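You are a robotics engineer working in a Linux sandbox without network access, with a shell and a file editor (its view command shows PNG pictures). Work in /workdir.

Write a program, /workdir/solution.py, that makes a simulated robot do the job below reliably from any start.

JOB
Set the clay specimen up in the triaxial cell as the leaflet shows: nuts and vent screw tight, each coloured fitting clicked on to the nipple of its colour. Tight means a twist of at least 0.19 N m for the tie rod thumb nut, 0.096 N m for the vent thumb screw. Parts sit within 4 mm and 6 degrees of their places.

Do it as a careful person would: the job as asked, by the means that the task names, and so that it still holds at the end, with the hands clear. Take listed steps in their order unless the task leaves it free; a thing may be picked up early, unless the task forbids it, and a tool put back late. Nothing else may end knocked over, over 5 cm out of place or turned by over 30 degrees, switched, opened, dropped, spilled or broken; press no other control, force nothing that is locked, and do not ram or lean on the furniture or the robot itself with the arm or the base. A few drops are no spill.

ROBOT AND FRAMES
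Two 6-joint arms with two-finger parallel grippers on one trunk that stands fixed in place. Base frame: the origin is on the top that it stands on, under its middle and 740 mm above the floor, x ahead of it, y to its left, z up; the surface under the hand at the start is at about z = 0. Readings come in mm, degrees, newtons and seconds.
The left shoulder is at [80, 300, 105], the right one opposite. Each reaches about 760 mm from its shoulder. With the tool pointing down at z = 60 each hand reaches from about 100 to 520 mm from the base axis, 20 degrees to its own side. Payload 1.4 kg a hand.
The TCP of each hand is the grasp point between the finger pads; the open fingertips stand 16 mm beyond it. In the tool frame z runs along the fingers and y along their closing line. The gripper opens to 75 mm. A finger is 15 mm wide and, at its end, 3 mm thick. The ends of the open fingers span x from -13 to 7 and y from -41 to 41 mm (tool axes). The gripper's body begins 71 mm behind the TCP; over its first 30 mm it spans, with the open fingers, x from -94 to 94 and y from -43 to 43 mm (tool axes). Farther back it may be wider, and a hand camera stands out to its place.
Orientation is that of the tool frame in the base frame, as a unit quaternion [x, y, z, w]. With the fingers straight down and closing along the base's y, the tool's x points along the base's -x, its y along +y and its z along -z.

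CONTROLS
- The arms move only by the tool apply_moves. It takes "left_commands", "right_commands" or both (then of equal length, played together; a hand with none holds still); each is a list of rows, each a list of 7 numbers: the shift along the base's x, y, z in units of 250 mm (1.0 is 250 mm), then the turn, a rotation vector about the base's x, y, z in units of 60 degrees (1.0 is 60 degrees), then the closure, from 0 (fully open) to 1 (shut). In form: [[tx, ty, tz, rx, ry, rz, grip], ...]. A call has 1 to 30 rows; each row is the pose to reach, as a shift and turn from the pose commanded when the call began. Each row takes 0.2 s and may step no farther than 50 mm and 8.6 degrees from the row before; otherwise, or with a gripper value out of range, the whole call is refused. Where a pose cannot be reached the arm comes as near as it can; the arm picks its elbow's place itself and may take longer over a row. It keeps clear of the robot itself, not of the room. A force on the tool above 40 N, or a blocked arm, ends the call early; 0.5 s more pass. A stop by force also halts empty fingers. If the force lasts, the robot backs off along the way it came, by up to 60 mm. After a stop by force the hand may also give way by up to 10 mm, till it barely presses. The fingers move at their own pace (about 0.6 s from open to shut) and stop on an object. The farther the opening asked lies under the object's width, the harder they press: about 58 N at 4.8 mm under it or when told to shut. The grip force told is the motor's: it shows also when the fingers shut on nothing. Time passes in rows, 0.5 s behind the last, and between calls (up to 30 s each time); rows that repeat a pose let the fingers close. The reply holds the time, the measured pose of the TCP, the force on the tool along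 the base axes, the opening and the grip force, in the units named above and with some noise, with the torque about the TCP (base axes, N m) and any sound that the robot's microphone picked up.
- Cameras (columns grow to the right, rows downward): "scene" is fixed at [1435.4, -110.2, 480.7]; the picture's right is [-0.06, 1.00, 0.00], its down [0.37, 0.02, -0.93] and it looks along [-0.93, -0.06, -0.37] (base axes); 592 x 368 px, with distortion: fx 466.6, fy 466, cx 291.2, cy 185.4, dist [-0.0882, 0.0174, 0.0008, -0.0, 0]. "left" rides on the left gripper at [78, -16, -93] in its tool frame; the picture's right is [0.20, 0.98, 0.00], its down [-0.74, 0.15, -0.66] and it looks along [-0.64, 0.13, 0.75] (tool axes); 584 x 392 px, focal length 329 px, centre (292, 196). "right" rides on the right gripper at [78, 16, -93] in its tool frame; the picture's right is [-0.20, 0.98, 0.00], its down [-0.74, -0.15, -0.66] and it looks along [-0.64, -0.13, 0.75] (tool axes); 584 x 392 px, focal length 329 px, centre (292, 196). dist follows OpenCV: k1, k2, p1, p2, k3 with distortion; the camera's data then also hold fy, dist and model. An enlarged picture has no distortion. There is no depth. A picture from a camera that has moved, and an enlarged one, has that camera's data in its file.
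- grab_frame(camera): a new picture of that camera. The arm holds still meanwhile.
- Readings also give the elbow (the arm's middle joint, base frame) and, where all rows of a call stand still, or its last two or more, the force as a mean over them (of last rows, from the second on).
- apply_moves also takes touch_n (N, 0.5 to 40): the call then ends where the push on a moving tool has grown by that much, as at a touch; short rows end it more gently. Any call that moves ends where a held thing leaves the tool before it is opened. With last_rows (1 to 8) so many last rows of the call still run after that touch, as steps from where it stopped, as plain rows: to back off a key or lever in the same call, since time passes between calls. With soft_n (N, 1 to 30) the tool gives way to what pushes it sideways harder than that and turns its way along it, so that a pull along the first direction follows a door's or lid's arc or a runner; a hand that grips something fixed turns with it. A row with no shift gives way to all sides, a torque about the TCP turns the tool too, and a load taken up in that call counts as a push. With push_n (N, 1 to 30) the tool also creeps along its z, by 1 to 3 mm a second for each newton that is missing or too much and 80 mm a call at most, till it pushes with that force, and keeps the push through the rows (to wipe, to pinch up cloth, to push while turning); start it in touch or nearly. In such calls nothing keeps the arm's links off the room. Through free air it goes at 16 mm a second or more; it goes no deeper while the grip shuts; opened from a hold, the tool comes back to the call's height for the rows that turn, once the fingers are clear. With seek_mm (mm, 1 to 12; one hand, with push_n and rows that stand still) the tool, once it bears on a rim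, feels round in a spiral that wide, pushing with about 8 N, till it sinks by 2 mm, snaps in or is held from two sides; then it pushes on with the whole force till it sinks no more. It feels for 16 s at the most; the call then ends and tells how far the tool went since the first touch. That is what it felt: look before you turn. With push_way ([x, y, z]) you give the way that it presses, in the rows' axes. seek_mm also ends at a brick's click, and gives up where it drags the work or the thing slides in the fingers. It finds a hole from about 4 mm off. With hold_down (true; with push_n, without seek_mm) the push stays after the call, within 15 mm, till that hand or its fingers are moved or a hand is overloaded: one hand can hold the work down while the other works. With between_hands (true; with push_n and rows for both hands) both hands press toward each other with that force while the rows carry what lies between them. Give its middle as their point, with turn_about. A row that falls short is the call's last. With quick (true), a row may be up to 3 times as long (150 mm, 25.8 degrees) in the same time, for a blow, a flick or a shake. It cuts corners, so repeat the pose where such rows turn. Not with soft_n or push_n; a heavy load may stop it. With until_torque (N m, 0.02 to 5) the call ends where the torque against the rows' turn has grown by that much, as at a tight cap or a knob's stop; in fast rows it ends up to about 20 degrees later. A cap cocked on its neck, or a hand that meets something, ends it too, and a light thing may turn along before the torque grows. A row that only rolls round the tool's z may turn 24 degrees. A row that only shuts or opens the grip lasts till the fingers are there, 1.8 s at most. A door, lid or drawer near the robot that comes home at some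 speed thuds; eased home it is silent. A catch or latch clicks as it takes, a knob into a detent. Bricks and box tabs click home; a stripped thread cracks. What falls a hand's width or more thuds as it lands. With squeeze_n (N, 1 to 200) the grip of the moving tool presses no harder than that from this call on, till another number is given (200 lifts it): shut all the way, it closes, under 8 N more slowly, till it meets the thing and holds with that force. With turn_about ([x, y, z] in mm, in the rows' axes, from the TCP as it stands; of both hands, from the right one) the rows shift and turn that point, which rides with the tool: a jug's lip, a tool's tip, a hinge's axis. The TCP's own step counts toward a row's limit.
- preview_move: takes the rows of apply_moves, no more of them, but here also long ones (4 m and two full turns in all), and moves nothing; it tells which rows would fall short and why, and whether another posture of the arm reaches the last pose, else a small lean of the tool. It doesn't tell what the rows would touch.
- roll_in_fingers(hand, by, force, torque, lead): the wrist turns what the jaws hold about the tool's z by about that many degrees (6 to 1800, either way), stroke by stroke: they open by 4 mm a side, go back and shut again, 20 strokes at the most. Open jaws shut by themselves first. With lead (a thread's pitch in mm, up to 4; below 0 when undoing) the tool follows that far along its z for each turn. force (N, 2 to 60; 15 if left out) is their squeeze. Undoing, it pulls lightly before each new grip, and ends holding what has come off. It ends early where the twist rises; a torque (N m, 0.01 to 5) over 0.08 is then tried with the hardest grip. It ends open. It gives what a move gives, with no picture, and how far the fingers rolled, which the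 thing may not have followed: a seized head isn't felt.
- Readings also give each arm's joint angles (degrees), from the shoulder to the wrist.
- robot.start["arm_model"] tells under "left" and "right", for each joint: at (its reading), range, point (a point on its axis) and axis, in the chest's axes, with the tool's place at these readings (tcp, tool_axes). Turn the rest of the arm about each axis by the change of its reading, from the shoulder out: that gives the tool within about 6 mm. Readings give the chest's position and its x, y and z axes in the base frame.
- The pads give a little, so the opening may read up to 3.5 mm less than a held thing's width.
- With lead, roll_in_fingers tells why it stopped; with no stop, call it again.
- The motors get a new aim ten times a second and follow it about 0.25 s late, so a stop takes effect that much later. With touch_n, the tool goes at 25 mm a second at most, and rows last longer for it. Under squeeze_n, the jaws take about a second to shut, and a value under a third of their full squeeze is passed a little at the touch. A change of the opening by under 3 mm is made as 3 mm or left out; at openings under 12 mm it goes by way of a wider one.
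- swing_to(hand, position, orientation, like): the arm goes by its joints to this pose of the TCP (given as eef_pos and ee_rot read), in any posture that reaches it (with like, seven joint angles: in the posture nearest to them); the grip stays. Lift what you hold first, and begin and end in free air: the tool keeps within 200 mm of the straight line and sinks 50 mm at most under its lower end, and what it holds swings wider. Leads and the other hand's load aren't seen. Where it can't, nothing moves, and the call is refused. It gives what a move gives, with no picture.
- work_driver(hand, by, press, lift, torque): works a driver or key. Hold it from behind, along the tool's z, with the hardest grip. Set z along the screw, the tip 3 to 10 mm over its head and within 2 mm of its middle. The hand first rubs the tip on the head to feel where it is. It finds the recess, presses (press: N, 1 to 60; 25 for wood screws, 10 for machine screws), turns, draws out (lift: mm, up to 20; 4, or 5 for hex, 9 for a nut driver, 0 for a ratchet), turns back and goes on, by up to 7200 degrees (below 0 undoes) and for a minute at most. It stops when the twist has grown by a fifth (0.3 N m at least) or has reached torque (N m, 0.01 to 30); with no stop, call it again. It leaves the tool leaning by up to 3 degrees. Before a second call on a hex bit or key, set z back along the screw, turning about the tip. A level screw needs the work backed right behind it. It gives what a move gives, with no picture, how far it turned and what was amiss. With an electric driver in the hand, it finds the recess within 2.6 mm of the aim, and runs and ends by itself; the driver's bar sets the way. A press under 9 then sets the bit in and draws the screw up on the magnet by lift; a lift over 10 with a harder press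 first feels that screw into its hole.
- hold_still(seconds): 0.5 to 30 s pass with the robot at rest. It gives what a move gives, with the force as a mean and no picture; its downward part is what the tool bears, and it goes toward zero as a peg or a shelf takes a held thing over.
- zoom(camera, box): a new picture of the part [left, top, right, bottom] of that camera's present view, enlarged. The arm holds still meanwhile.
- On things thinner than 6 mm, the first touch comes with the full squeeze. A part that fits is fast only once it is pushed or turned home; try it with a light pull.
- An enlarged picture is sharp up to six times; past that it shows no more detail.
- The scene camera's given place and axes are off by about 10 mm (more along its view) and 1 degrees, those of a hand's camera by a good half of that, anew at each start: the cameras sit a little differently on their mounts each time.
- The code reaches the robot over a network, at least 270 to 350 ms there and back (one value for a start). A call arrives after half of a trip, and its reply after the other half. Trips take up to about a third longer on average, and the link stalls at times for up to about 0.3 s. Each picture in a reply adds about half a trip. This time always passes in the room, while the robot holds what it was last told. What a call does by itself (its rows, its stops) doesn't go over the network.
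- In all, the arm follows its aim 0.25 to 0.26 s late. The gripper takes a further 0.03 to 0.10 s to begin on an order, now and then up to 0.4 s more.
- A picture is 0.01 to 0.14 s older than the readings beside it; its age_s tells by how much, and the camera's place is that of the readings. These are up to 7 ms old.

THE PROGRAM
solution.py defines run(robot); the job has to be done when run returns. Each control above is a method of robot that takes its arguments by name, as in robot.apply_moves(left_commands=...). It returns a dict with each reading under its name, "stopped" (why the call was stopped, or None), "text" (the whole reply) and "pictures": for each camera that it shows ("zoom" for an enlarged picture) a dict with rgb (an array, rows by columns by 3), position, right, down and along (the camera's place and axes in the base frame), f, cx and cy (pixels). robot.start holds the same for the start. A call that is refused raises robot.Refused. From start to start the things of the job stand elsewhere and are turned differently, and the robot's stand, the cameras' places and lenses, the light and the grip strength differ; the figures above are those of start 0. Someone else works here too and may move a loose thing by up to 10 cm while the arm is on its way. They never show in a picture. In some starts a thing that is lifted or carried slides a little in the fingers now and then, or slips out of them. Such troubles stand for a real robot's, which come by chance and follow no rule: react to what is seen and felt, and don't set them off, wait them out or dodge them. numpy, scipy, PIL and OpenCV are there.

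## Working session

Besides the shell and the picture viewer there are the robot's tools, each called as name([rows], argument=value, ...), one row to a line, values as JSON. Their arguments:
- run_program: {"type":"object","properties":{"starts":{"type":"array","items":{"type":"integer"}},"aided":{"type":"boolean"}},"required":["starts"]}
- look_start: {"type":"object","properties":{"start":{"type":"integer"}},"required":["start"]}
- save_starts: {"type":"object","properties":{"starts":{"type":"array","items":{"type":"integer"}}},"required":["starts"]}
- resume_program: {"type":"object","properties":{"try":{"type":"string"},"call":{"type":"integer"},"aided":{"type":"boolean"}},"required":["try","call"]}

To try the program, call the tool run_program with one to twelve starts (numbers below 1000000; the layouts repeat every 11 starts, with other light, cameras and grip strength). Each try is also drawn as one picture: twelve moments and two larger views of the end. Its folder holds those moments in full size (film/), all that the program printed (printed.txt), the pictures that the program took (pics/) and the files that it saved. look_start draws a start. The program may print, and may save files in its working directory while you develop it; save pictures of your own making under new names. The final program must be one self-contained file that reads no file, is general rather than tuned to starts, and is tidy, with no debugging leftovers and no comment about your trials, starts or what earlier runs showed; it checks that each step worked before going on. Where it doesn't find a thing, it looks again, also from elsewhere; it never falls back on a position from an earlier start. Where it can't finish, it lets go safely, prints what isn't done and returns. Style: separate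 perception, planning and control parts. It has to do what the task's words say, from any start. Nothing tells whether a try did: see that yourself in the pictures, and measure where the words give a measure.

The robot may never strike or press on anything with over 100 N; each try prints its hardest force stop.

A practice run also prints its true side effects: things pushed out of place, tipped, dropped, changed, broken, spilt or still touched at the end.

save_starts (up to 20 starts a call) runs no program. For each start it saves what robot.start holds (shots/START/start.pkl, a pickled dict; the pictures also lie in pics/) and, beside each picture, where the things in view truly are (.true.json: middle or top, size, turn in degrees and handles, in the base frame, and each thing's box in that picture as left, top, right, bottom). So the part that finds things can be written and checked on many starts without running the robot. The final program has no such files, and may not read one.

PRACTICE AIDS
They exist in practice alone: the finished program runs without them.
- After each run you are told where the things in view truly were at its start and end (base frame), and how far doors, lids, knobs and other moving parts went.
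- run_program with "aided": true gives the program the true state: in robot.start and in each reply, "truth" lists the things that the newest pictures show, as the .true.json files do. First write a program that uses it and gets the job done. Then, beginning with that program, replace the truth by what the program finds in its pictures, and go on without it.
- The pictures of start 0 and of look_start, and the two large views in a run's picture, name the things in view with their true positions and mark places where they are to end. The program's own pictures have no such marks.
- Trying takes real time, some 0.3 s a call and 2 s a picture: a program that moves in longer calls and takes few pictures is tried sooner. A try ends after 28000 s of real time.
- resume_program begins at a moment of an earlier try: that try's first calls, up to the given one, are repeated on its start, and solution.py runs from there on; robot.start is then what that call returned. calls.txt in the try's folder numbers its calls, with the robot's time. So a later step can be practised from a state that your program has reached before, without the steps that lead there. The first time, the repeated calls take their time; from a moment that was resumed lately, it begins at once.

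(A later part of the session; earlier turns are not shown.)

```bash
cd /workdir; cat src/a_geometry.py src/b_parts.py src/c_consts.py
```

```text
"""Sets a clay specimen up in a triaxial cell with a two-armed robot."""
from functools import cached_property

import cv2
import numpy as np
from scipy.spatial import ConvexHull
from scipy.spatial.transform import Rotation

# =====================================================================================
# Geometry (millimetres; angles in radians unless a name or comment says degrees)
# =====================================================================================
DEG = np.pi / 180
UP = np.array([0.0, 0.0, 1.0])


def rot_x(a):
    c, s = np.cos(a), np.sin(a)
    return np.array([[1, 0, 0], [0, c, -s], [0, s, c]])


def rot_y(a):
    c, s = np.cos(a), np.sin(a)
    return np.array([[c, 0, s], [0, 1, 0], [-s, 0, c]])


def rot_z(a):
    c, s = np.cos(a), np.sin(a)
    return np.array([[c, -s, 0], [s, c, 0], [0, 0, 1]])


def rot_of(vector):
    return cv2.Rodrigues(np.asarray(vector, float))[0]


def turn_of(rot):
    return Rotation.from_matrix(rot).as_rotvec()


def norm(v):
    return float(np.linalg.norm(v))


def unit(v):
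    return np.asarray(v, float) / max(norm(v), 1e-12)


def wrap(angle, period=2 * np.pi):
    return (angle + period / 2) % period - period / 2


def heading(angle):
    return np.array([np.cos(angle), np.sin(angle), 0.0])


def bearing(v):
    return float(np.arctan2(v[1], v[0]))


def turn_between(a, b):
    """The shortest turn that takes direction a to direction b."""
    axis = np.cross(a, b)
    return unit(axis) * np.arctan2(norm(axis), np.dot(a, b))


class Pose:
    """A rigid transform. a @ b chains two of them; a(points) maps points."""

    def __init__(self, rot=None, pos=(0, 0, 0)):
        self.rot = np.eye(3) if rot is None else np.array(rot, float)
        self.pos = np.array(pos, float)

    def __matmul__(self, other):
        return Pose(self.rot @ other.rot, self.rot @ other.pos + self.pos)

    def __call__(self, points):
        return np.asarray(points, float) @ self.rot.T + self.pos

    def inverse(self):
        return Pose(self.rot.T, -self.rot.T @ self.pos)

    def shifted(self, shift):
        return Pose(self.rot, self.pos + shift)

    def turned(self, turn, about):
        rot = rot_of(turn)
        return Pose(rot @ self.rot, rot @ (self.pos - about) + about)

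    def nudged(self, step):
        """This pose after a small shift and turn (six numbers) along its own axes."""
        return self @ Pose(rot_of(step[3:]), step[:3])

    def step_to(self, other):
        """The six numbers by which this pose has to be nudged to become the other."""
        between = self.inverse() @ other
        return np.r_[between.pos, turn_of(between.rot)]

    def towards(self, other, share):
        return self.nudged(share * self.step_to(other))

    @property
    def axis(self):
        return self.rot[:, 2]

    @property
    def yaw(self):
        return bearing(self.rot[:, 0])

    @property
    def lean(self):
        return float(np.arccos(np.clip(self.rot[2, 2], -1, 1)))


def upright(pos, yaw=0.0):
    return Pose(rot_z(yaw), pos)


class Frame:
    """A pose that may ride on another frame and that a fit may change."""

    def __init__(self, local, parent=None):
        self.local, self.parent = local, parent

    @property
    def pose(self):
        return self.local if self.parent is None else self.parent.pose @ self.local

    def chain(self):
        return [self] + (self.parent.chain() if self.parent else [])

    def attach(self, parent):
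        """Makes the frame ride on another one from where it is now."""
        self.local = self.pose if parent is None else parent.pose.inverse() @ self.pose
        self.parent = parent


class Shape:
    """Upright cylinders and convex blocks, with the edges that they show in a picture."""

    def __init__(self, opaque=True):
        self.opaque = opaque
        self.drums = []   # cylinders: x, y, radius, foot, top, bore
        self.blocks = []  # convex solids: rows of plane equations
        self.rims = []    # level circles: x, y, radius, height
        self.walls = []   # outlines of cylinders: x, y, radius, foot, top
        self.lines = []   # straight edges: both ends
        self.corners = []  # the blocks' corner points

    def drum(self, radius, foot, top, at=(0, 0), rims=(True, True), bore=0.0, outline=True):
        self.drums.append((*at, radius, foot, top, bore))
        if outline:
            self.walls.append((*at, radius, foot, top))
        for height, shown in zip((foot, top), rims):
            if shown:
                self.rim(radius, height, at)
        return self

    def rim(self, radius, height, at=(0, 0)):
        self.rims.append((*at, radius, height))
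        return self

    def block(self, corners):
        planes = ConvexHull(corners).equations
        self.blocks.append(np.unique(planes.round(5), axis=0))
        self.corners.append(np.array(corners, float))
        return self

    def box(self, low, high, edges=True):
        corners = np.array([[x, y, z] for z in (low[2], high[2]) for x, y in (
            (low[0], low[1]), (high[0], low[1]), (high[0], high[1]), (low[0], high[1]))], float)
        if edges:
            self.lines += [(corners[4 + i], corners[4 + (i + 1) % 4]) for i in range(4)]
        return self.block(corners)

    def edge_points(self, eye, focal, spacing):
        """Points about `spacing` pixels apart on the edges, with tangents and edge numbers."""
        points, tangents = [], []

        def count(length, middle, least, most):
            return int(np.clip(length * focal / max(norm(middle - eye), 20) / spacing, least, most))

        for x, y, radius, z in self.rims:
            n = count(2 * np.pi * radius, np.array([x, y, z]), 8, 120)
            angle = np.arange(n) * 2 * np.pi / n
            cos, sin = np.cos(angle), np.sin(angle)
            points.append(np.c_[x + radius * cos, y + radius * sin, np.full(n, z)])
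            tangents.append(np.c_[-sin, cos, np.zeros(n)])
        lines = list(self.lines)
        for x, y, radius, foot, top in self.walls:
            way = eye - (x, y, eye[2])
            half = np.arccos(min(1.0, radius / max(norm(way), 1e-6)))
            for side in (-1, 1):
                at = radius * heading(bearing(way) + side * half) + (x, y, 0)
                lines.append((at + foot * UP, at + top * UP))
        for a, b in lines:
            n = count(norm(b - a), (a + b) / 2, 1, 80)
            points.append(a + np.outer((np.arange(n) + 0.5) / n, b - a))
            tangents.append(np.tile(unit(b - a), (n, 1)))
        numbers = np.concatenate([np.full(len(p), i) for i, p in enumerate(points)])
        return np.vstack(points), np.vstack(tangents), numbers

    def hides(self, eye, points, grow):
        """Which points the solids, grown by `grow`, hide from the eye."""
        ray = points - eye
        ray[np.abs(ray) < 1e-9] = 1e-9
        hidden = np.zeros(len(points), bool)
        if not self.opaque:
            return hidden
        square = ray[:, 0] ** 2 + ray[:, 1] ** 2
        for x, y, radius, foot, top, _ in self.drums:
            off = eye[:2] - (x, y)
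            middle = -(ray[:, :2] @ off) / square
            room = middle ** 2 - (off @ off - (radius + grow) ** 2) / square
            half = np.sqrt(np.maximum(room, 0))
            a, b = (foot - grow - eye[2]) / ray[:, 2], (top + grow - eye[2]) / ray[:, 2]
            enter = np.maximum(np.maximum(middle - half, np.minimum(a, b)), 0)
            hidden |= enter < np.minimum(np.minimum(middle + half, np.maximum(a, b)), 1)
        for planes in self.blocks:
            slope = ray @ planes[:, :3].T
            slope[np.abs(slope) < 1e-9] = 1e-9
            cross = (grow - planes[:, :3] @ eye - planes[:, 3]) / slope
            enter = np.maximum(np.where(slope < 0, cross, 0).max(axis=1), 0)
            hidden |= enter < np.minimum(np.where(slope > 0, cross, 1).min(axis=1), 1)
        return hidden

    def distance(self, points):
        """How far the points lie outside the solids (negative inside)."""
        nearest = np.full(len(points), 1e4)
        for x, y, radius, foot, top, bore in self.drums:
            out = np.hypot(points[:, 0] - x, points[:, 1] - y)
            out = np.maximum(out - radius, bore - out) if bore else out - radius
            off = np.maximum(foot - points[:, 2], points[:, 2] - top)
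            gap = np.where((out > 0) & (off > 0), np.hypot(out, off), np.maximum(out, off))
            nearest = np.minimum(nearest, gap)
        for planes in self.blocks:
            nearest = np.minimum(nearest, (points @ planes[:, :3].T + planes[:, 3]).max(axis=1))
        return nearest

    @cached_property
    def skin(self):
        """Points a few millimetres apart along the blocks' ridges and round the cylinders."""
        points = []
        for corners in self.corners:
            faces = ConvexHull(corners).simplices
            for a, b in {tuple(sorted(face[[i, i - 1]])) for face in faces for i in range(3)}:
                points.append(np.linspace(corners[a], corners[b], 2 + int(norm(corners[a] - corners[b]) / 9)))
        for x, y, radius, foot, top, _ in self.drums:
            ring = [radius * heading(a) for a in np.linspace(0, 2 * np.pi, 7 + int(radius / 2))[1:]]
            rows = 2 + int((top - foot) / max(5, radius / 2))
            points += [np.add(ring, (x, y, z)) for z in np.linspace(foot, top, rows)]
        points = np.vstack(points)
        return points[np.unique((points / 2).round(), axis=0, return_index=True)[1]]

    @cached_property
    def bounds(self):
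        return self.skin.min(axis=0) - 1, self.skin.max(axis=0) + 1

    @cached_property
    def middle(self):
        return (self.bounds[0] + self.bounds[1]) / 2

    @cached_property
    def extent(self):
        return float(np.linalg.norm(self.skin - self.middle, axis=1).max())

    def gap(self, points, limit):
        """The least distance of the points from the solids, if it is under the limit."""
        low, high = self.bounds
        near = points[((points > low - limit) & (points < high + limit)).all(axis=1)]
        return min(limit, self.distance(near).min()) if len(near) else limit


class Body(Frame):
    """A shape in a place."""

    def __init__(self, name, shape, local, parent=None):
        super().__init__(local, parent)
        self.name, self.shape = name, shape


# =====================================================================================
# The parts. Each has its origin at the middle of its foot and z along its axis.
# =====================================================================================
PLATE_TOP, SPIGOT_TOP, PEDESTAL_TOP, ROD_TOP = 22.0, 29.0, 38.0, 198.0
RODS = [58.0 * heading(a * DEG)[:2] for a in (90, 210, 330)]
NIPPLES = {'yellow': (52.0, -102.0), 'blue': (0.0, -102.0), 'red': (-52.0, -102.0)}
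NIPPLE_FOOT, NIPPLE_TOP = 26.5, 39.5
VENT_HOLE = (0.0, -33.0)
HEAD_THICK, BOSS_TOP = 13.0, 35.0
CHAMBER_HEIGHT, CHAMBER_WALL = 142.0, 42.0
FITTING_HEIGHT = {'yellow': 50.0, 'blue': 34.0, 'red': 34.0}


def base_shape():
    """The cell's base, with its origin under the pedestal and the nipples towards -y."""
    shape = Shape().box((-79.7, -135.0, 0), (79.7, 79.7, PLATE_TOP))
    for at in RODS:
        shape.drum(3.85, PLATE_TOP, ROD_TOP - 0.3, at, rims=(True, False))
    shape.drum(38.2, PLATE_TOP, SPIGOT_TOP - 2, rims=(True, False))
    shape.drum(18.8, SPIGOT_TOP, PEDESTAL_TOP - 0.3)
    for at in NIPPLES.values():
        shape.rim(15.1, PLATE_TOP, at).drum(8.9, PLATE_TOP, NIPPLE_FOOT - 0.2, at)
        shape.drum(3.8, NIPPLE_FOOT, NIPPLE_TOP - 1.2, at, rims=(False, True))
    return shape


def head_shape():
    shape = Shape().drum(69.8, 0.2, HEAD_THICK - 0.2).drum(14.9, HEAD_THICK, BOSS_TOP - 0.3)
    shape.rim(6.1, BOSS_TOP).rim(3.1, HEAD_THICK, VENT_HOLE)
    for at in RODS:
        shape.rim(4.45, HEAD_THICK, at)
    return shape


def fitting_shape(colour):
    return Shape().drum(10.4, 0.2, 14.5).drum(10.3, 14.5, FITTING_HEIGHT[colour] - 1.2, rims=(False, True))


def chamber_shape():
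    shape = Shape(opaque=False).drum(45.0, 0, CHAMBER_HEIGHT, bore=39.0)
    return shape.rim(39.0, 0).rim(39.0, CHAMBER_HEIGHT)


def tray_shape():
    """The board that carries the washers, nuts, ram and vent screw, with its origin amid the nuts."""
    shape = Shape().box((-88.0, -100.0, 0), (150.0, 30.0, 8.0))
    return shape.drum(16.0, 8, 38, (120, 0)).drum(14.0, 8, 19.7, (120, -70))


def leaflet_shape():
    """The leaning board and the room over its foot, with its face towards -y."""
    corners = [(x, y, z) for x in (-210, 210) for y, z in ((-92, 0), (55, 265), (68, 265), (96, 0))]
    shape = Shape().block(corners)
    shape.lines = [(np.array(corners[a], float), np.array(corners[b], float))
                   for a, b in ((0, 1), (4, 5), (0, 4), (1, 5))]
    return shape


def rest_shape():
    shape = Shape().box((-100, -30, 0), (100, 30, 8))
    for x in (-70, 0, 70):
        shape.drum(13.0, 8, 16, (x, 0), rims=(True, False))
    return shape


SHAPES = {
    'base': base_shape(),
    'head': head_shape(),
    'chamber': chamber_shape(),
    'disc': Shape().drum(18.9, 0.1, 7.9),
    'specimen': Shape().drum(18.9, 0.2, 75.8),
    'pad': Shape().drum(18.9, 0.2, 13.5).drum(10.7, 13.5, 15.8, rims=(False, True)),
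    'washer': Shape().drum(10.8, 0.1, 2.9).rim(4.7, 3.0),
    'nut': Shape().drum(13.15, 6.1, 15.5).rim(4.4, 16.0),
    'ram': Shape().drum(6.0, 0, 76.0, rims=(False, False)).drum(11.0, 76.0, 89.8),
    'vent screw': Shape().drum(6.0, 8.0, 34.0, rims=(False, False)).drum(10.85, 34.0, 44.8),
    'rest': rest_shape(),
    'leaflet': leaflet_shape(),
    'trunk': Shape().drum(50, 0, 70).drum(24, 70, 900),
    'tray': tray_shape(),
    **{colour: fitting_shape(colour) for colour in NIPPLES},
}

PIXEL_OFFSET = 0.5
EDGE_ERROR = 0.12
PIXEL_NOISE = 0.4
PIXEL_BIAS = 0.2
```

```bash
cd /workdir; cat src/d_fit.py src/e_kin.py
```

```text
# =====================================================================================
# Perception: fitting the models' edges to pictures
# =====================================================================================
class View:
    """A picture without distortion and the frame (right, down, along) of its camera."""

    def __init__(self, picture, frame):
        self.rgb = np.asarray(picture['rgb'])
        self.focal = float(picture['f'])
        self.centre = np.array([picture['cx'], picture['cy']], float) - PIXEL_OFFSET
        self.size = np.array(self.rgb.shape[1::-1])
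        self.frame = frame
        self.smooth = cv2.GaussianBlur(self.rgb.astype(np.float32), (0, 0), 0.7)
        self.screens = []
        self.maps = {}

    def project(self, points):
        seen = self.frame.pose.inverse()(points)
        return seen[..., :2] / np.maximum(seen[..., 2:], 1e-3) * self.focal + self.centre

    def scale(self, point):
        """Pixels to the millimetre at a point."""
        return self.focal / max(self.frame.pose.inverse()(point)[2], 20)

    def on_level(self, pixel, height):
        """The point at a given height that a pixel shows."""
        pose = self.frame.pose
        ray = pose.rot @ np.r_[(np.asarray(pixel) - self.centre) / self.focal, 1]
        return pose.pos + ray * (height - pose.pos[2]) / ray[2]

    def sample(self, pixels):
        pixels = pixels.astype(np.float32)
        return cv2.remap(self.smooth, pixels[..., 0], pixels[..., 1], cv2.INTER_LINEAR,
                         borderMode=cv2.BORDER_REPLICATE)

    @cached_property
    def slants(self):
        """For eight directions, how clearly an edge runs that way at each pixel."""
        image = cv2.GaussianBlur(self.smooth, (0, 0), 0.7)
        across, down = (cv2.Sobel(image, cv2.CV_32F, *order) / 8 for order in ((1, 0), (0, 1)))
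        xx, yy, xy = (across ** 2).sum(axis=2), (down ** 2).sum(axis=2), (across * down).sum(axis=2)
        steep = np.sqrt(xx + yy) + 1e-3
        clear = np.clip((steep - 1) / (steep + 4), 0, 1)
        return [clear * ((xx * np.sin(a) ** 2 + yy * np.cos(a) ** 2 - xy * np.sin(2 * a)) / steep ** 2) ** 4
                for a in np.arange(8, dtype=np.float32) * np.pi / 8]

    def edge_map(self, blur):
        """The slants, blurred, as far as they stand out from their surroundings."""
        blur = 1.5 ** max(0, round(np.log(max(blur, 1e-3)) / np.log(1.5)))
        if blur not in self.maps:
            near = [cv2.GaussianBlur(layer, (0, 0), blur) for layer in self.slants]
            width = 2 * int(4 * blur + 3) + 1
            self.maps[blur] = np.stack([layer - cv2.blur(layer, (width, width)) for layer in near]) * max(1, blur / 2)
        return self.maps[blur]

    def lookup(self, layers, which, pixels):
        column, row = np.moveaxis(np.rint(np.clip(pixels, -9, 9999)).astype(int), -1, 0)
        inside = (column >= 0) & (row >= 0) & (column < self.size[0]) & (row < self.size[1])
        return layers[which, row * inside, column * inside] * inside


def camera_pose(picture):
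    axes = np.array([picture['right'], picture['down'], picture['along']], float).T
    return Pose(Rotation.from_matrix(axes).as_matrix(), picture['position'])


class Edges:
    """The points on a body's edges that a view should show, and the edges found near them."""

    def __init__(self, view, body, screens, spacing=4.0):
        self.view, self.body = view, body
        eye, pose = view.frame.pose.pos, body.pose
        local, tangents, numbers = body.shape.edge_points(pose.inverse()(eye), view.focal, spacing)
        points = pose(local)
        pixels = view.project(points)
        along = (view.project(pose(local + 0.1 * tangents)) - pixels)
        length = np.linalg.norm(along, axis=1)
        keep = ((pixels > 3) & (pixels < view.size - 4)).all(axis=1)
        keep &= ((points - eye) @ view.frame.pose.axis > 20) & (length > 1e-6)
        for screen in {body, *screens, *view.screens}:
            if keep.any():
                back = screen.pose.inverse()
                grow = 2.0 if screen in view.screens and screen is not body else -0.25
                keep[keep] = ~screen.shape.hides(back(eye), back(points[keep]), grow)
        self.local, self.tangents = local[keep], tangents[keep]
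        self.pixels, self.numbers = pixels[keep], numbers[keep]
        self.scale = view.scale(points[keep].mean(axis=0)) if keep.any() else 1.0
        self.along = along[keep] / length[keep, None]
        self.normals = self.along[:, ::-1] * (1, -1)
        self.reach = self.offsets = self.strength = None

    def __len__(self):
        return len(self.local)

    def search(self, reach):
        """Finds the three best steps in colour across each edge point."""
        self.reach = reach
        steps = np.arange(-reach - 1.5, reach + 1.6, 0.5)
        across = self.pixels[:, None] + steps[None, :, None] * self.normals[:, None]
        profile = sum(self.view.sample(across + k * self.along[:, None]) for k in (-1.3, 0, 1.3)) / 3
        slope = np.linalg.norm(profile[:, 2:] - profile[:, :-2], axis=2)
        left, middle, right = slope[:, :-2], slope[:, 1:-1], slope[:, 2:]
        peaks = np.where((middle >= left) & (middle > right), middle, 0)
        place = steps[2:-2] + 0.25 * (left - right) / np.minimum(left - 2 * middle + right, -1e-6)
        best = np.argsort(-peaks, axis=1)[:, :3]
        self.strength = np.take_along_axis(peaks, best, 1)
        self.offsets = np.where(self.strength > 0, np.take_along_axis(place, best, 1), 99)

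    def misfit(self, width):
        """Each point's distance from its likeliest edge, and the trust in that edge."""
        moved = ((self.view.project(self.body.pose(self.local)) - self.pixels) * self.normals).sum(axis=1)
        gaps = self.offsets - moved[:, None]
        clear = np.clip((self.strength - 2.0) / 6.0, 0, 1)
        rank = np.sqrt(self.strength / np.maximum(self.strength.max(axis=1, keepdims=True), 1e-6))
        trust = clear * rank / (1 + (gaps / width) ** 2) ** 2
        pick = trust.argmax(axis=1)[:, None]
        return np.take_along_axis(gaps, pick, 1)[:, 0], np.take_along_axis(trust, pick, 1)[:, 0]

    def sense(self, frame):
        """1 if the body rides on the frame, -1 if the camera does, 0 if both or neither do."""
        return (frame in self.body.chain()) - (frame in self.view.frame.chain())

    def slopes(self, frame):
        """How the points move across their edges, in pixels, as a frame is nudged."""
        if not self.sense(frame):
            return 0.0
        return self.sense(frame) * pixel_slopes(self.view, self.body.pose(self.local), self.normals, frame.pose)

    def moved(self, frame, steps, local):
        """The pixels at which points of the body show after each of the frame's nudges."""
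        points = (frame.pose.inverse() @ self.body.pose)(local)
        turns = Rotation.from_rotvec(steps[:, 3:]).as_matrix()
        if self.sense(frame) > 0:
            points = points @ turns.transpose(0, 2, 1) + steps[:, None, :3]
        else:
            points = (points - steps[:, None, :3]) @ turns
        return self.view.project(frame.pose(points))

    def rate(self, frame, steps, blur):
        """For each nudge of the frame, how well the points then lie on edges, summed."""
        pixels = self.moved(frame, steps, self.local)
        along = self.moved(frame, steps, self.local + 0.1 * self.tangents) - pixels
        slant = np.rint(np.arctan2(along[..., 1], along[..., 0]) * 8 / np.pi).astype(int) % 8
        return self.view.lookup(self.view.edge_map(blur), slant, pixels).sum(axis=1)


def pixel_slopes(view, points, normals, pose):
    camera = view.frame.pose
    seen = camera.inverse()(points)
    inward = -(normals * seen[:, :2]).sum(axis=1) / seen[:, 2]
    pull = (np.c_[normals, inward] * (view.focal / seen[:, 2:])) @ camera.rot.T
    return np.c_[pull @ pose.rot, np.cross(points - pose.pos, pull) @ pose.rot]


def spread(shift, turn):
    """A covariance from standard deviations in millimetres and degrees (0 holds an axis)."""
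    sigma = np.r_[np.broadcast_to(shift, 3), np.broadcast_to(turn, 3) * DEG]
    return np.diag(np.maximum(sigma, 1e-6) ** 2)


class Fit:
    """Moves the free frames until the bodies' edges lie on the edges in the views.

    `sights` pairs each view with the bodies to look for in it. `free` gives for each frame
    that may move the covariance of its present pose. `screens` are things that may hide edges.
    """

    def __init__(self, sights, free, screens=()):
        self.sights, self.frames, self.screens = sights, list(free), list(screens)
        self.priors = [frame.local for frame in self.frames]
        self.stiffness = np.zeros((6 * len(free),) * 2)
        for i, covariance in enumerate(free.values()):
            self.stiffness[6 * i:6 * i + 6, 6 * i:6 * i + 6] = np.linalg.inv(covariance)
        self.information = self.stiffness
        self.edges = []

    def gather(self, spacing=4.0):
        found = [Edges(view, body, [*bodies, *self.screens], spacing)
                 for view, bodies in self.sights for body in bodies]
        self.edges = [edges for edges in found if len(edges)]

    def slopes(self, edges):
        rows = np.zeros((len(edges), 6 * len(self.frames)))
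        for i, frame in enumerate(self.frames):
            rows[:, 6 * i:6 * i + 6] = edges.slopes(frame)
        return rows

    def drift(self):
        return np.concatenate([prior.step_to(frame.local) for prior, frame in zip(self.priors, self.frames)])

    def apply(self, step):
        for i, frame in enumerate(self.frames):
            frame.local = frame.local.nudged(step[6 * i:6 * i + 6])

    def improve(self, share):
        information, pull = self.stiffness.copy(), -self.stiffness @ self.drift()
        for edges in self.edges:
            gaps, trust = edges.misfit(share * edges.reach)
            rows = self.slopes(edges)
            # Points on one edge share the model's error, so a long edge counts for less per point.
            crowd = np.bincount(edges.numbers, trust)[edges.numbers]
            shared = EDGE_ERROR * edges.scale
            weight = trust / (PIXEL_NOISE ** 2 + (shared ** 2 + PIXEL_BIAS ** 2) * crowd / 4)
            information += rows.T @ (rows * weight[:, None])
            pull += rows.T @ (weight * gaps)
        self.information = information
        self.apply(np.linalg.solve(information, pull))

    def refine(self, reaches=(6, 4, 2.5, 2)):
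        """Draws the edges in from the given distances in pixels, or more in a much enlarged view."""
        for reach in reaches:
            self.gather()
            for edges in self.edges:
                edges.search(reach * max(1, edges.scale / 4))
            for share in (0.9, 0.65, 0.5):
                self.improve(share)
        return self

    def scan(self, frame, covariance, tries=500):
        """Moves a frame to the best of many poses drawn about its present one."""
        chance, root = np.random.default_rng(0), np.linalg.cholesky(covariance)
        self.gather(spacing=9)
        movers = [edges for edges in self.edges if edges.sense(frame)]
        wander = [np.sqrt(((edges.slopes(frame) @ root) ** 2).sum(axis=1).mean()) for edges in movers]
        best, size = np.zeros((1, 6)), 1.0
        while movers and size * max(wander) > 1.0:
            draws = np.vstack([best, np.resize(best, (tries, 6)) + size * chance.normal(size=(tries, 6))])
            rates = sum(edges.rate(frame, draws @ root.T, size * far / 5) for edges, far in zip(movers, wander))
            best, size = draws[np.argsort(-rates)[:int(4 + 16 * size)]], size / 2
        frame.local = frame.local.nudged(root @ best[0])
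        return self

    def covariance(self, frame):
        i = 6 * self.frames.index(frame)
        return np.linalg.inv(self.information)[i:i + 6, i:i + 6]

    def support(self, body=None, view=None):
        """The share of the expected edge points that were found, and their number."""
        hits = [edges.misfit(0.75 * edges.reach)[1] > 0.25 for edges in self.edges
                if body in (None, edges.body) and view in (None, edges.view)]
        hits = np.concatenate(hits) if hits else np.zeros(0)
        return float(hits.sum() / max(len(hits), 1)), int(hits.sum())


# =====================================================================================
# The arms' kinematics (joint angles in degrees, without the unused third reading)
# =====================================================================================
SIDE_SIGN = {'left': -1, 'right': 1}
JOINT_LOW = np.array([-148.0, -88, 2, -88, 2, -118])
JOINT_HIGH = np.array([173.0, 118, 175, 88, 178, 118])
POINTING_DOWN = np.diag([-1.0, 1, -1])
UPPER_ARM, FOREARM, WRIST_DROP = 264.0, np.array([245.0, 0, 60]), 74.0
WRIST_TO_TCP = np.array([-44.0, 0, -166.25])


def arm_root(side):
    return np.array([60.0, -300.0 * SIDE_SIGN[side], 105.0])


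def arm_chain(side, joints):
    """The tool's pose, and a point on and the direction of each joint's axis."""
    sign, q = SIDE_SIGN[side], np.asarray(joints) * DEG
    r1 = rot_z(sign * q[0])
    r2 = r1 @ rot_y(q[1])
    r3 = r2 @ rot_y(q[2] - np.pi / 2)
    r4 = r3 @ rot_y(q[3] - np.pi / 2)
    r5 = r4 @ rot_x(-sign * (q[4] - np.pi / 2))
    r6 = r5 @ rot_z(-sign * q[5])
    shoulder = arm_root(side) + 20 * r1[:, 0]
    elbow = shoulder + UPPER_ARM * r2[:, 2]
    bend = elbow + r3 @ FOREARM
    wrist = bend - WRIST_DROP * r4[:, 2]
    points = np.array([arm_root(side), shoulder, elbow, bend, wrist, wrist])
    axes = np.array([sign * UP, r1[:, 1], r1[:, 1], r1[:, 1], -sign * r4[:, 0], -sign * r5[:, 2]])
    return Pose(r6 @ POINTING_DOWN, wrist + r6 @ WRIST_TO_TCP), points, axes


def tool_pose(side, joints):
    return arm_chain(side, joints)[0]


def levers(side, joints, point=(0, 0, 0)):
    """For each joint, its torque per newton at a point of the tool's frame and per newton metre."""
    tool, points, axes = arm_chain(side, joints)
    return np.c_[np.cross(axes, tool(point) - points) / 1000, axes]


def solve_joints(side, pose):
    """The joint angles, elbow up, for a pose of the tool; None where it is too far."""
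    sign, r6 = SIDE_SIGN[side], pose.rot @ POINTING_DOWN
    wrist = pose.pos - r6 @ WRIST_TO_TCP - arm_root(side)
    swing = bearing(wrist)
    rest = rot_z(-swing) @ r6
    pitch = np.arctan2(rest[0, 2], rest[2, 2])
    out = np.hypot(wrist[0], wrist[1]) - 20 + WRIST_DROP * np.sin(pitch)
    up = wrist[2] + WRIST_DROP * np.cos(pitch)
    fore = norm(FOREARM)
    cosine = (out ** 2 + up ** 2 - UPPER_ARM ** 2 - fore ** 2) / (2 * UPPER_ARM * fore)
    if abs(cosine) > 1:
        return None
    fold = np.arccos(cosine)
    q2 = np.arctan2(out, up) - np.arctan2(fore * np.sin(fold), UPPER_ARM + fore * cosine)
    q3 = fold + np.arctan2(FOREARM[2], FOREARM[0])
    return np.array([sign * swing, q2, q3, wrap(pitch + np.pi - q2 - q3),
                     np.pi / 2 + sign * np.arcsin(np.clip(rest[1, 2], -1, 1)),
                     -sign * np.arctan2(rest[1, 0], rest[1, 1])]) / DEG


def joint_room(joints):
    return float(min((joints - JOINT_LOW).min(), (JOINT_HIGH - joints).min()))


def aim(azimuth, tilt):
    """The tool turned `tilt` degrees from straight down towards `azimuth`, closing line level.

    The camera is on the side away from the azimuth; a negative tilt brings it on top.
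    """
    return rot_z(azimuth * DEG) @ rot_y(-tilt * DEG) @ POINTING_DOWN


def camera_mount(side):
    """The hand camera's nominal pose in the tool's frame."""
    s = SIDE_SIGN[side]
    along = unit([-0.6428, -0.1315 * s, 0.7547])
    right = unit([-0.2004 * s, 0.9797, 0])
    return Pose(np.c_[right, np.cross(along, right), along], (78.0, 16.0 * s, -93.0))
```

```bash
cd /workdir; cat src/f_hand.py src/g_plan.py
```

```text
def finger_shape(sign):
    """One finger in the tool's axes, with its pad at y = 0."""
    named = dict(tip=(6.2, -0.36, 15.4), heel=(-6.1, -0.24, 14.7), tip_back=(6.2, 2.82, 15.4),
                 heel_back=(-6.1, 2.82, 14.7), front=(6.7, 2.73, -46.8), rear=(-47.2, 1.6, -31.8),
                 rear_back=(-47.7, 12.8, -31.8), bend=(6.1, 7.7, -11.6), rib=(6.1, 20.4, -41.8))
    at = {name: np.multiply(point, (1, sign, 1)) for name, point in named.items()}
    root = np.multiply([(7, 3, -62), (7, 26, -62), (7, 26, -50), (-60, 26, -50), (-60, 3, -62), (-60, 26, -62)],
                       (1, sign, 1))
    shape = Shape().block([point for name, point in at.items() if name != 'rib'])
    shape.block([at['bend'], at['front'], at['rear'], at['rear_back'], *root])
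    for a, b in (('tip', 'front'), ('heel', 'rear'), ('tip', 'heel'), ('tip_back', 'bend'),
                 ('bend', 'rib'), ('tip', 'tip_back')):
        trim = unit(at[b] - at[a]) * (1.5 if norm(at[b] - at[a]) > 8 else 0.7)
        shape.lines.append((at[a] + trim, at[b] - trim))
    tail = [(x, y * sign, z) for x, z in ((-48, -32), (-60, -62), (-93, -53), (-93, -62)) for y in (8, 25)]
    return shape.block(tail)


def palm_shape(side):
    """The gripper's rails and motor and the camera on its stalk, in the tool's axes."""
    shape = Shape().box((-88, -44, -86), (0, 44, -58), edges=False)
    shape.box((-98, -17, -114), (-70, 17, -86), edges=False).drum(30, -195, -86, (-44, 0))
    cube = camera_mount(side)([(x, y, z) for x in (-13, 13) for y in (-11, 11) for z in (-26, -2)])
    stalk = [np.add(end, (0, y, z)) for end in (cube.mean(axis=0), (-44, 0, -120)) for y in (-4, 4) for z in (-4, 4)]
    return shape.block(cube).block(stalk)


class ArmModel:
    """Where the tool truly is for given joint readings, learnt from the hand camera's pictures.

    The unknowns come in sixes: the tool's seat on the wrist, the arm's seat on the table,
    the joints' zeros, their give under load and their play. The last three are a shift of
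    the tool that the joints make up between them.
    """
    MEAN = np.r_[np.zeros(18), 0, 0.045, 0.08, 0.33, 0.8, 0.3, 0.13, 0.01, 0.01, 0.02, 0.03, 0.02, 0, 0, 0]
    SIGMA = np.r_[0.8, 0.8, 0.8, 0.5, 0.5, 0.5, 4, 4, 2, 0.8, 0.8, 0.5, 1.5, 1.0, 1.5, 4.0, 2.5, 3.0,
                  1e-3, 0.02, 0.05, 0.1, 0.5, 0.3, 0.05, 0.02, 0.02, 0.03, 0.03, 0.03, 16, 12, 6]
    UNITS = np.array([1, 1, 1, DEG, DEG, DEG])
    SCATTER = spread(0.5, 0.09)
    STRAIGHTEST = 40.0

    def __init__(self, side):
        self.side = side
        self.adopt(self.MEAN)
        self.covariance = np.diag(self.SIGMA ** 2)
        self.samples = []

    def torques(self, joints, load=0.0):
        tool, points, axes = arm_chain(self.side, joints)
        masses = np.array([0, 1.2, 0.9, 0.45, 0.4, 0.6, load])
        middles = np.vstack([points[0], (points[1:4] + points[2:5]) / 2,
                             tool([(-44, 0, -160), (-44, 0, -85), (0, 0, 0)])])
        moments = np.array([masses[j:] @ (middles[j:] - points[j]) for j in range(6)])
        return 9.81e-3 * (moments[:, 0] * axes[:, 1] - moments[:, 1] * axes[:, 0])

    def shares(self, joints):
        """The joints' turns that shift the tool by a millimetre along each axis."""
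        lever = levers(self.side, joints)
        return lever @ np.linalg.inv(lever.T @ lever + 0.012 ** 2 * np.eye(6))[:, :3] / 1000 / DEG

    def adopt(self, values):
        foot = Pose(None, arm_root(self.side) * (1, 1, 0))
        self.values, self.zeros, self.give, self.shift = values, values[12:18], values[18:24], values[30:]
        self.tool_seat = Pose().nudged(values[:6] * self.UNITS)
        self.trim = Pose()
        self.arm_seat = foot.nudged(values[6:12] * self.UNITS) @ foot.inverse()
        stretched = np.array([0, 60, self.STRAIGHTEST, 30, 90, 0])
        self.elbow_limit = self.STRAIGHTEST + max(self.shares(stretched)[2] @ self.shift, -8)

    def factors(self, joints, slack=np.zeros(6), load=0.0, push=0.0):
        """How the true joint angles change with the unknowns."""
        return np.hstack([np.eye(6), np.diag(self.torques(joints, load) - push), -np.diag(slack), self.shares(joints)])

    def true_joints(self, joints, factors):
        return joints + factors @ self.values[12:]

    def predict(self, joints, factors):
        """The tool's true pose and how it changes, along its own axes, with the unknowns."""
        tool, points, axes = arm_chain(self.side, self.true_joints(joints, factors))
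        tool = tool @ self.tool_seat

        def turning(about, directions):
            return DEG * np.c_[np.cross(directions, tool.pos - about) @ tool.rot, directions @ tool.rot].T

        slopes = np.hstack([np.diag(self.UNITS), np.r_[tool.rot.T, np.zeros((3, 3))],
                            turning(arm_root(self.side) * (1, 1, 0), np.eye(3)), turning(points, axes) @ factors])
        return self.arm_seat @ tool, slopes

    def doubt(self, joints, factors):
        slopes = self.predict(joints, factors)[1]
        return slopes @ self.covariance @ slopes.T + self.SCATTER

    def learn(self, joints, factors, seen, information):
        """Adds a pose of the tool that a picture gave and estimates the unknowns again."""
        weight = np.linalg.solve(np.eye(6) + information @ self.SCATTER, information)
        self.samples.append((joints, factors, seen, weight))
        for _ in range(3):
            total, pull = np.diag(self.SIGMA ** -2.0), (self.MEAN - self.values) / self.SIGMA ** 2
            for joints, factors, seen, weight in self.samples:
                pose, slopes = self.predict(joints, factors)
                miss = pose.step_to(seen)
                if len(self.samples) > 4:
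                    weight = weight / (1 + miss @ weight @ miss / 25)
                total += slopes.T @ weight @ slopes
                pull += slopes.T @ weight @ miss
            self.covariance = np.linalg.inv(total)
            self.adopt(self.values + self.covariance @ pull)

    def chain(self, true):
        """The tool's pose and the joints' places and axes for true joint angles."""
        tool, points, axes = arm_chain(self.side, true)
        return self.arm_seat @ tool @ self.tool_seat @ self.trim, self.arm_seat(points), axes

    def solve(self, pose):
        """The true joint angles that give the tool this pose, or None."""
        return solve_joints(self.side, self.arm_seat.inverse() @ pose @ (self.tool_seat @ self.trim).inverse())

    def reading(self, true, load=0.0, push=0.0):
        """What the joints read, play aside, at these true angles."""
        joints = true - self.zeros
        for _ in range(20):
            miss = true - self.true_joints(joints, self.factors(joints, load=load, push=push))
            joints = joints + miss
            if np.abs(miss).max() < 0.01 or joints[2] < self.STRAIGHTEST - 6:
                break
        return joints

    def room(self, true):
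        """How many degrees a posture is from the joints' stops and from a straight elbow."""
        if true is None:
            return -90.0
        return min(joint_room(true), joint_room(true - self.zeros), true[2] - self.elbow_limit)


# =====================================================================================
# Planning: clearances and paths
# =====================================================================================
FINGERS = {sign: finger_shape(sign) for sign in (1, -1)}
PALMS = {side: palm_shape(side) for side in SIDE_SIGN}
FULL_OPENING = 75.0
LINK_RADIUS = 39.0


class Space:
    """The room that one arm has among the bodies, with a given opening and load.

    `load` is a shape and its pose in the tool's frame. The hand may touch the bodies in
    `by_hand` and the load those in `by_load` (None there stands for the table).
    """

    def __init__(self, model, bodies, opening, load=None, by_hand=(), by_load=()):
        self.model = model
        self.movers = [(FINGERS[sign], Pose(None, (0, sign * opening / 2, 0)), by_hand) for sign in FINGERS]
        self.movers.append((PALMS[model.side], Pose(), ()))
        if load:
            self.movers.append((*load, by_load))
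        self.bodies = [(body, body.pose.inverse(), body.pose(body.shape.skin)) for body in bodies]
        self.middles = np.array([body.pose(body.shape.middle) for body in bodies])
        self.extents = np.array([body.shape.extent for body in bodies])

    def hand_gap(self, tool, limit):
        """How near the hand and its load come to anything, if it is nearer than the limit."""
        for shape, local, allowed in self.movers:
            pose = tool @ local
            points, back = pose(shape.skin), pose.inverse()
            if None not in allowed:
                limit = min(limit, points[:, 2].min())
            apart = np.linalg.norm(self.middles - pose(shape.middle), axis=1) - self.extents - shape.extent
            for i in np.flatnonzero(apart < limit):
                body, inverse, skin = self.bodies[i]
                if body not in allowed:
                    limit = min(body.shape.gap(inverse(points), limit), shape.gap(back(skin), limit))
        return limit

    def gap(self, joints, limit):
        tool, (_, shoulder, elbow, bend, wrist, _), axes = self.model.chain(joints)
        knee = elbow + np.cross(bend - elbow, axes[2]) / 10
        ends = ((shoulder, elbow, 6), (elbow - 10 * axes[2], elbow + 10 * axes[2], 2), (knee, bend, 9),
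                (bend, wrist, 3), (wrist, wrist + 50 * unit(np.cross(axes[2], bend - wrist)), 2))
        links = np.vstack([np.linspace(*end) for end in ends])
        near = min(limit + LINK_RADIUS, links[:, 2].min())
        for body, inverse, _ in self.bodies:
            if body.shape.bounds[1][2] + body.pose.pos[2] > links[:, 2].min() - near:
                near = body.shape.gap(inverse(links), near)
        return self.hand_gap(tool, near - LINK_RADIUS)

    def sweep(self, a, b):
        """About how far any part of the hand moves between two postures."""
        return float(np.abs(b - a) @ (600, 600, 520, 330, 260, 150)) * DEG

    def passable(self, a, b, margin):
        """Whether the straight way between two postures keeps the margin."""
        length, done = max(self.sweep(a, b), 1e-6), 0.0
        while done < length:
            gap = self.gap(a + (b - a) * done / length, 90)
            if gap < margin:
                return False
            done += max(gap - margin / 2, 5)
        return True

    def route(self, start, goal, margin):
        """Postures that lead from start to goal in straight steps, or None."""
        margin = min(margin, self.gap(start, 50) - 1, self.gap(goal, 50) - 1)
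        if self.passable(start, goal, margin):
            return [start, goal]
        chance = np.random.default_rng(0)
        trees = [[[start]], [[goal]]]
        for turn in range(600):
            own, other = trees[turn % 2], trees[1 - turn % 2]
            wish = start + (goal - start) * chance.uniform(-0.2, 1.2)
            wish = wish + chance.normal((0, -14, -5, 0, 0, 0), (15, 15, 15, 20, 15, 25)) * (1 + turn / 200)
            wish = np.clip(wish, JOINT_LOW + (8, 8, 20, 8, 8, 8), JOINT_HIGH - 8)
            branch = min(own, key=lambda path: self.sweep(path[-1], wish))
            step = branch[-1] + (wish - branch[-1]) * min(1, chance.uniform(60, 400) / self.sweep(branch[-1], wish))
            if self.gap(step, 50) < margin or not self.passable(branch[-1], step, margin):
                continue
            own.append(branch + [step])
            facing = min(other, key=lambda path: self.sweep(path[-1], step))
            if self.passable(step, facing[-1], margin):
                path = own[-1] + facing[::-1]
                return self.straighten(path[::-1] if turn % 2 else path, margin)
        return None

    def straighten(self, path, margin):
        if len(path) <= 2:
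            return path
        last = next((i for i in range(len(path) - 1, 1, -1) if self.passable(path[0], path[i], margin)), 1)
        return [path[0]] + self.straighten(path[last:], margin)
```

```bash
cd /workdir; cat src/h_arm.py; cat solution.py
```

```text
# =====================================================================================
# Control
# =====================================================================================
class Trouble(Exception):
    """A step did not work out."""


def between(a, b, share):
    """A pose on the straight way from a to b."""
    return Pose(rot_of(share * turn_of(b.rot @ a.rot.T)) @ a.rot, a.pos + share * (b.pos - a.pos))


def apart(a, b):
    """The distance and the angle in degrees between two poses."""
    return norm(a.pos - b.pos), norm(turn_of(a.rot @ b.rot.T)) / DEG


class Arm:
    """Moves one arm to true poses and keeps the frames of its hand up to date.

    The joints are springs, so a force is made by aiming past the wanted posture.
    """
    PLAY = np.array([0.13, 0.05, 0.05, 0.05, 0.05, 0.05])
    STIFFNESS = np.array([80.0, 80, 80, 10, 10, 10]) * DEG
    FRICTION = np.array([0.15, 0.4, 0.15, 0.25, 0.25, 0.15])

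    def __init__(self, robot, side):
        self.robot, self.side = robot, side
        self.model = ArmModel(side)
        self.hand = Frame(Pose())
        self.camera = Frame(camera_mount(side), self.hand)
        self.fingers = [Body('finger', FINGERS[sign], Pose(), self.hand) for sign in FINGERS]
        self.palm = Body('palm', PALMS[side], Pose(), self.hand)
        self.load, self.weight, self.push = None, 0.0, np.zeros(6)
        self.closure, self.slack, self.joints = 0.0, np.zeros(6), None
        self.bias = np.zeros(6)
        self.note(robot.start)
        self.aim, self.in_step = self.joints, False

    def note(self, reply):
        def value(name):
            return np.array(reply[f'{self.side}_{name}'], float)

        self.read = Pose(Rotation.from_quat(value('ee_rot')).as_matrix(), value('eef_pos'))
        joints = np.delete(value('joint angles'), 2)
        rough = tool_pose(self.side, joints)
        slopes = levers(self.side, joints).T * [[1000 * DEG], [1000 * DEG], [1000 * DEG], [1], [1], [1]]
        miss = np.r_[self.read.pos - rough.pos, turn_of(self.read.rot @ rough.rot.T) / DEG]
        joints += np.linalg.solve(slopes.T @ slopes + np.eye(6), slopes.T @ miss)
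        if self.joints is not None:
            self.slack = np.clip(self.slack + (joints - self.joints) / self.PLAY, -1, 1)
        self.joints = joints
        self.force = value('mean force' if f'{self.side}_mean force' in reply else 'ft_force')
        self.torque, self.opening, self.squeeze = value('ft_torque'), value('gripper_width'), value('gripper_force')
        self.stopped, self.text = reply.get('stopped'), reply.get('text', '')
        for finger, sign in zip(self.fingers, FINGERS):
            finger.local = Pose(None, (0, sign * self.opening / 2, 0))
        self.locate()

    def locate(self):
        self.factors = self.model.factors(self.joints, self.slack, self.weight, self.push)
        self.posture = self.model.true_joints(self.joints, self.factors)
        self.hand.local = self.model.chain(self.posture)[0]

    @property
    def pose(self):
        return self.hand.local

    @property
    def lag(self):
        return self.aim - self.joints

    def play(self, aims, closures=None, **options):
        """Plays joint aims as rows; False if the arm was stopped on the way."""
        closures = [self.closure] * len(aims) if closures is None else closures
        for first in range(0, len(aims), 30):
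            start, rows = tool_pose(self.side, self.aim), []
            for aim_, self.closure in zip(aims[first:first + 30], closures[first:]):
                pose = tool_pose(self.side, aim_)
                rows.append([*((pose.pos - start.pos) / 250), *(turn_of(pose.rot @ start.rot.T) / (60 * DEG)),
                             self.closure])
            self.note(self.robot.apply_moves(**{self.side + '_commands': rows}, **options))
            self.aim = self.joints if self.stopped else aim_
            if self.stopped:
                self.in_step = False
                return False
        return True

    def paced(self, aims, pace):
        """Rows about `pace` millimetres apart that lead from the present aim through the given ones."""
        way = [self.aim]
        for aim_ in aims:
            way += list(np.linspace(way[-1], aim_, 2 + int(np.abs(aim_ - way[-1]).max() / 1.5))[1:])
        poses = [tool_pose(self.side, aim_) for aim_ in way]
        marks = np.cumsum([0] + [max(distance, 5.5 * angle) + 1e-9 for distance, angle in map(apart, poses, poses[1:])])
        places = np.linspace(0, marks[-1], 2 + int(marks[-1] / pace))[1:]
        return list(np.transpose([np.interp(places, marks, column) for column in np.transpose(way)]))

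    def resync(self):
        """After a stop the robot's aim is unknown; a swing in free air sets it anew."""
        if not self.in_step:
            pose = tool_pose(self.side, self.joints)
            self.aim, self.in_step = self.joints, True
            self.note(self.robot.swing_to(hand=self.side, position=pose.pos.tolist(),
                                          orientation=Rotation.from_matrix(pose.rot).as_quat().tolist(),
                                          like=np.insert(self.joints, 2, 0).tolist()))

    def aim_for(self, posture):
        """The aim at which the arm stands in a true posture, bearing its load and its push."""
        bearing_ = levers(self.side, posture, self.grasped())[:, 2] * 9.81 * self.weight
        return self.model.reading(posture, self.weight, self.push) + (bearing_ + self.push) / self.STIFFNESS + self.bias

    def grasped(self):
        """The middle of the load in the tool's frame."""
        return self.load.local(self.load.shape.middle) if self.load else np.zeros(3)

    def postures(self, poses):
        found = [self.model.solve(pose) for pose in poses]
        if min(map(self.model.room, found)) < -1:
            raise Trouble(f'the {self.side} arm does not reach that far')
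        return found

    def follow(self, postures, pace, hold=0, **options):
        """Goes through true postures, ending a little past the last to make up for friction."""
        self.bias, self.push = np.zeros(6), np.zeros(6)
        aims = [self.aim_for(posture) for posture in postures]
        self.bias = self.FRICTION * np.clip(aims[-1] - (aims[-2] if len(aims) > 1 else self.aim), -1, 1)
        rows = self.paced(aims[:-1] + [aims[-1] + self.bias], pace)
        return self.play(rows + rows[-1:] * hold, **options)

    def line(self, pose, pace=15.0, hold=0, **options):
        """Moves the tool in a straight line."""
        distance, angle = apart(self.pose, pose)
        shares = np.linspace(0, 1, 2 + int(max(distance, 5 * angle) / 10))[1:]
        return self.follow(self.postures([between(self.pose, pose, s) for s in shares]), pace, hold, **options)

    def steer(self, pose, point, rise=0.0):
        """One step towards a pose that also draws a point of the tool's frame on to its vertical.

        The wrist does the drawing, as its friction is the least. `rise` is the share of the
        error in height that the shoulder makes up.
        """
        miss = pose(point) - self.pose(point)
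        slopes = levers(self.side, self.posture, point)[:, :3].T * 1000 * DEG
        self.bias[3:5] += 0.6 * np.linalg.solve(slopes[:2, 3:5], miss[:2])
        self.bias[1] += rise * miss[2] / slopes[2, 1]
        self.bias = np.clip(self.bias, -2, 2)
        return self.play(self.paced([self.aim_for(self.postures([pose])[0])], 10))

    def settle(self, pose, point=(0, 0, 0), within=0.6, height=1.5, tries=6):
        """Draws a point of the tool's frame to where it lies in a pose a few millimetres off."""
        for _ in range(tries):
            miss = pose(point) - self.pose(point)
            if norm(miss[:2]) < within and abs(miss[2]) < height or norm(miss) > 15:
                break
            self.steer(pose, point, 0.6 * (abs(miss[2]) > 0.7 * height))
        return norm(pose(point) - self.pose(point))

    def press(self, pose, point, force, twist=0.0, hold=1, **options):
        """Aims so that a point of the tool's frame, if held where it lies in the pose, bears this force."""
        posture = self.postures([pose])[0]
        self.push = levers(self.side, posture, point) @ np.r_[force, 0, 0, twist]
        rows = self.paced([self.aim_for(posture)], 12)
        return self.play(rows + rows[-1:] * hold, **options)

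    def believe(self):
        """Keeps the correction that a fit made to the hand's frame, for the moves nearby."""
        self.model.trim = Pose()
        self.model.trim = self.model.chain(self.posture)[0].inverse() @ self.pose

    def grip(self, opening, squeeze=200, hold=3):
        self.closure = float(np.clip(1 - opening / FULL_OPENING, 0, 1))
        self.play([self.aim] * hold, squeeze_n=squeeze)
import sys; sys.path.insert(0,'/workdir/dev')
from exp import *
def run(robot):
    x=restore(robot,'030_start10/s4'); a=x.R; rest=x.get('rest'); ram=x.get('ram'); a.model.elbow_limit+=4
    a.line(a.pose.shifted((-25,0,45)),10); a.line(a.pose.shifted((-40,-40,30)),10)
    az=pick(x,a,ram,82,43,(0,0,2),40,up=35,back=10,half=60,lift=50,weight=.1)
    x.look('ram',a,[],ram.pose((0,0,45)),70,held=spread(1.5,(3,3,0))); print(ram.local.pos,ram.pose.lean/DEG); x.keep('s6')
    p=rest.pose((86,-44,0)); best=max(((min(x.space(a,by_load=[None,rest]).gap(q,15)+min(a.model.room(q),15),99),-lean,az) for az in range(0,40,3) for lean in range(0,40,3) for q in [a.model.solve(peg_pose(a,p,az,lean))] if a.model.room(q)>0)); print(best)
    az,lean=best[2],-best[1]; S=peg_pose(a,p,az,lean); P=foot(a); print(why(x,a,S,limit=20))
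    x.go(a,S.shifted(UP*40-25*heading(az*DEG)),12,30)
    x.look('rest',a,[],rest.pose((80,-10,25)),70,anchors=[rest,x.get('pad'),x.get('disc',1)],held=spread(1,(2,2,0))); S=peg_pose(a,p,az,lean); P=foot(a)
    a.line(S.shifted(UP*16),6); a.settle(S.shifted(UP*16),P)
    for h in range(14,-3,-2): a.steer(S.shifted(UP*h),P)
    c=S(P); print('down',a.pose(P)-S(P)); x.zoom('z0',c+UP*25,105); x.snap('h0',a); x.keep('s7')
    B=rest.pose; poses=[peg_pose(a,B((86,s,-1)),az,lean) for s in (-41,-38,-36)]
    for k in range(41):
        B=B.turned(UP*DEG,B((-75,0,0))); poses.append(peg_pose(a,B((86,-36,-1)),az,lean*max(0,1-k/70)))
    for k in range(0,44,11):
        a.follow(a.postures(poses[k:k+11]),4); print(k,a.pose(P)-poses[k+10](P),a.force,a.stopped); x.zoom(f'z{1+k//11}',a.pose(P)+(30,-30,20),130)
    print('want',B.pos,B.yaw/DEG)
    a.line(a.pose.shifted(UP*40-8*B.rot[:,1]),10); x.zoom('z5',a.pose(P)+(30,-30,-30),130)
    x.look('ram2',a,[],ram.pose((0,0,45)),70,held=spread(2.5,(6,6,0))); x.keep('s8')
```

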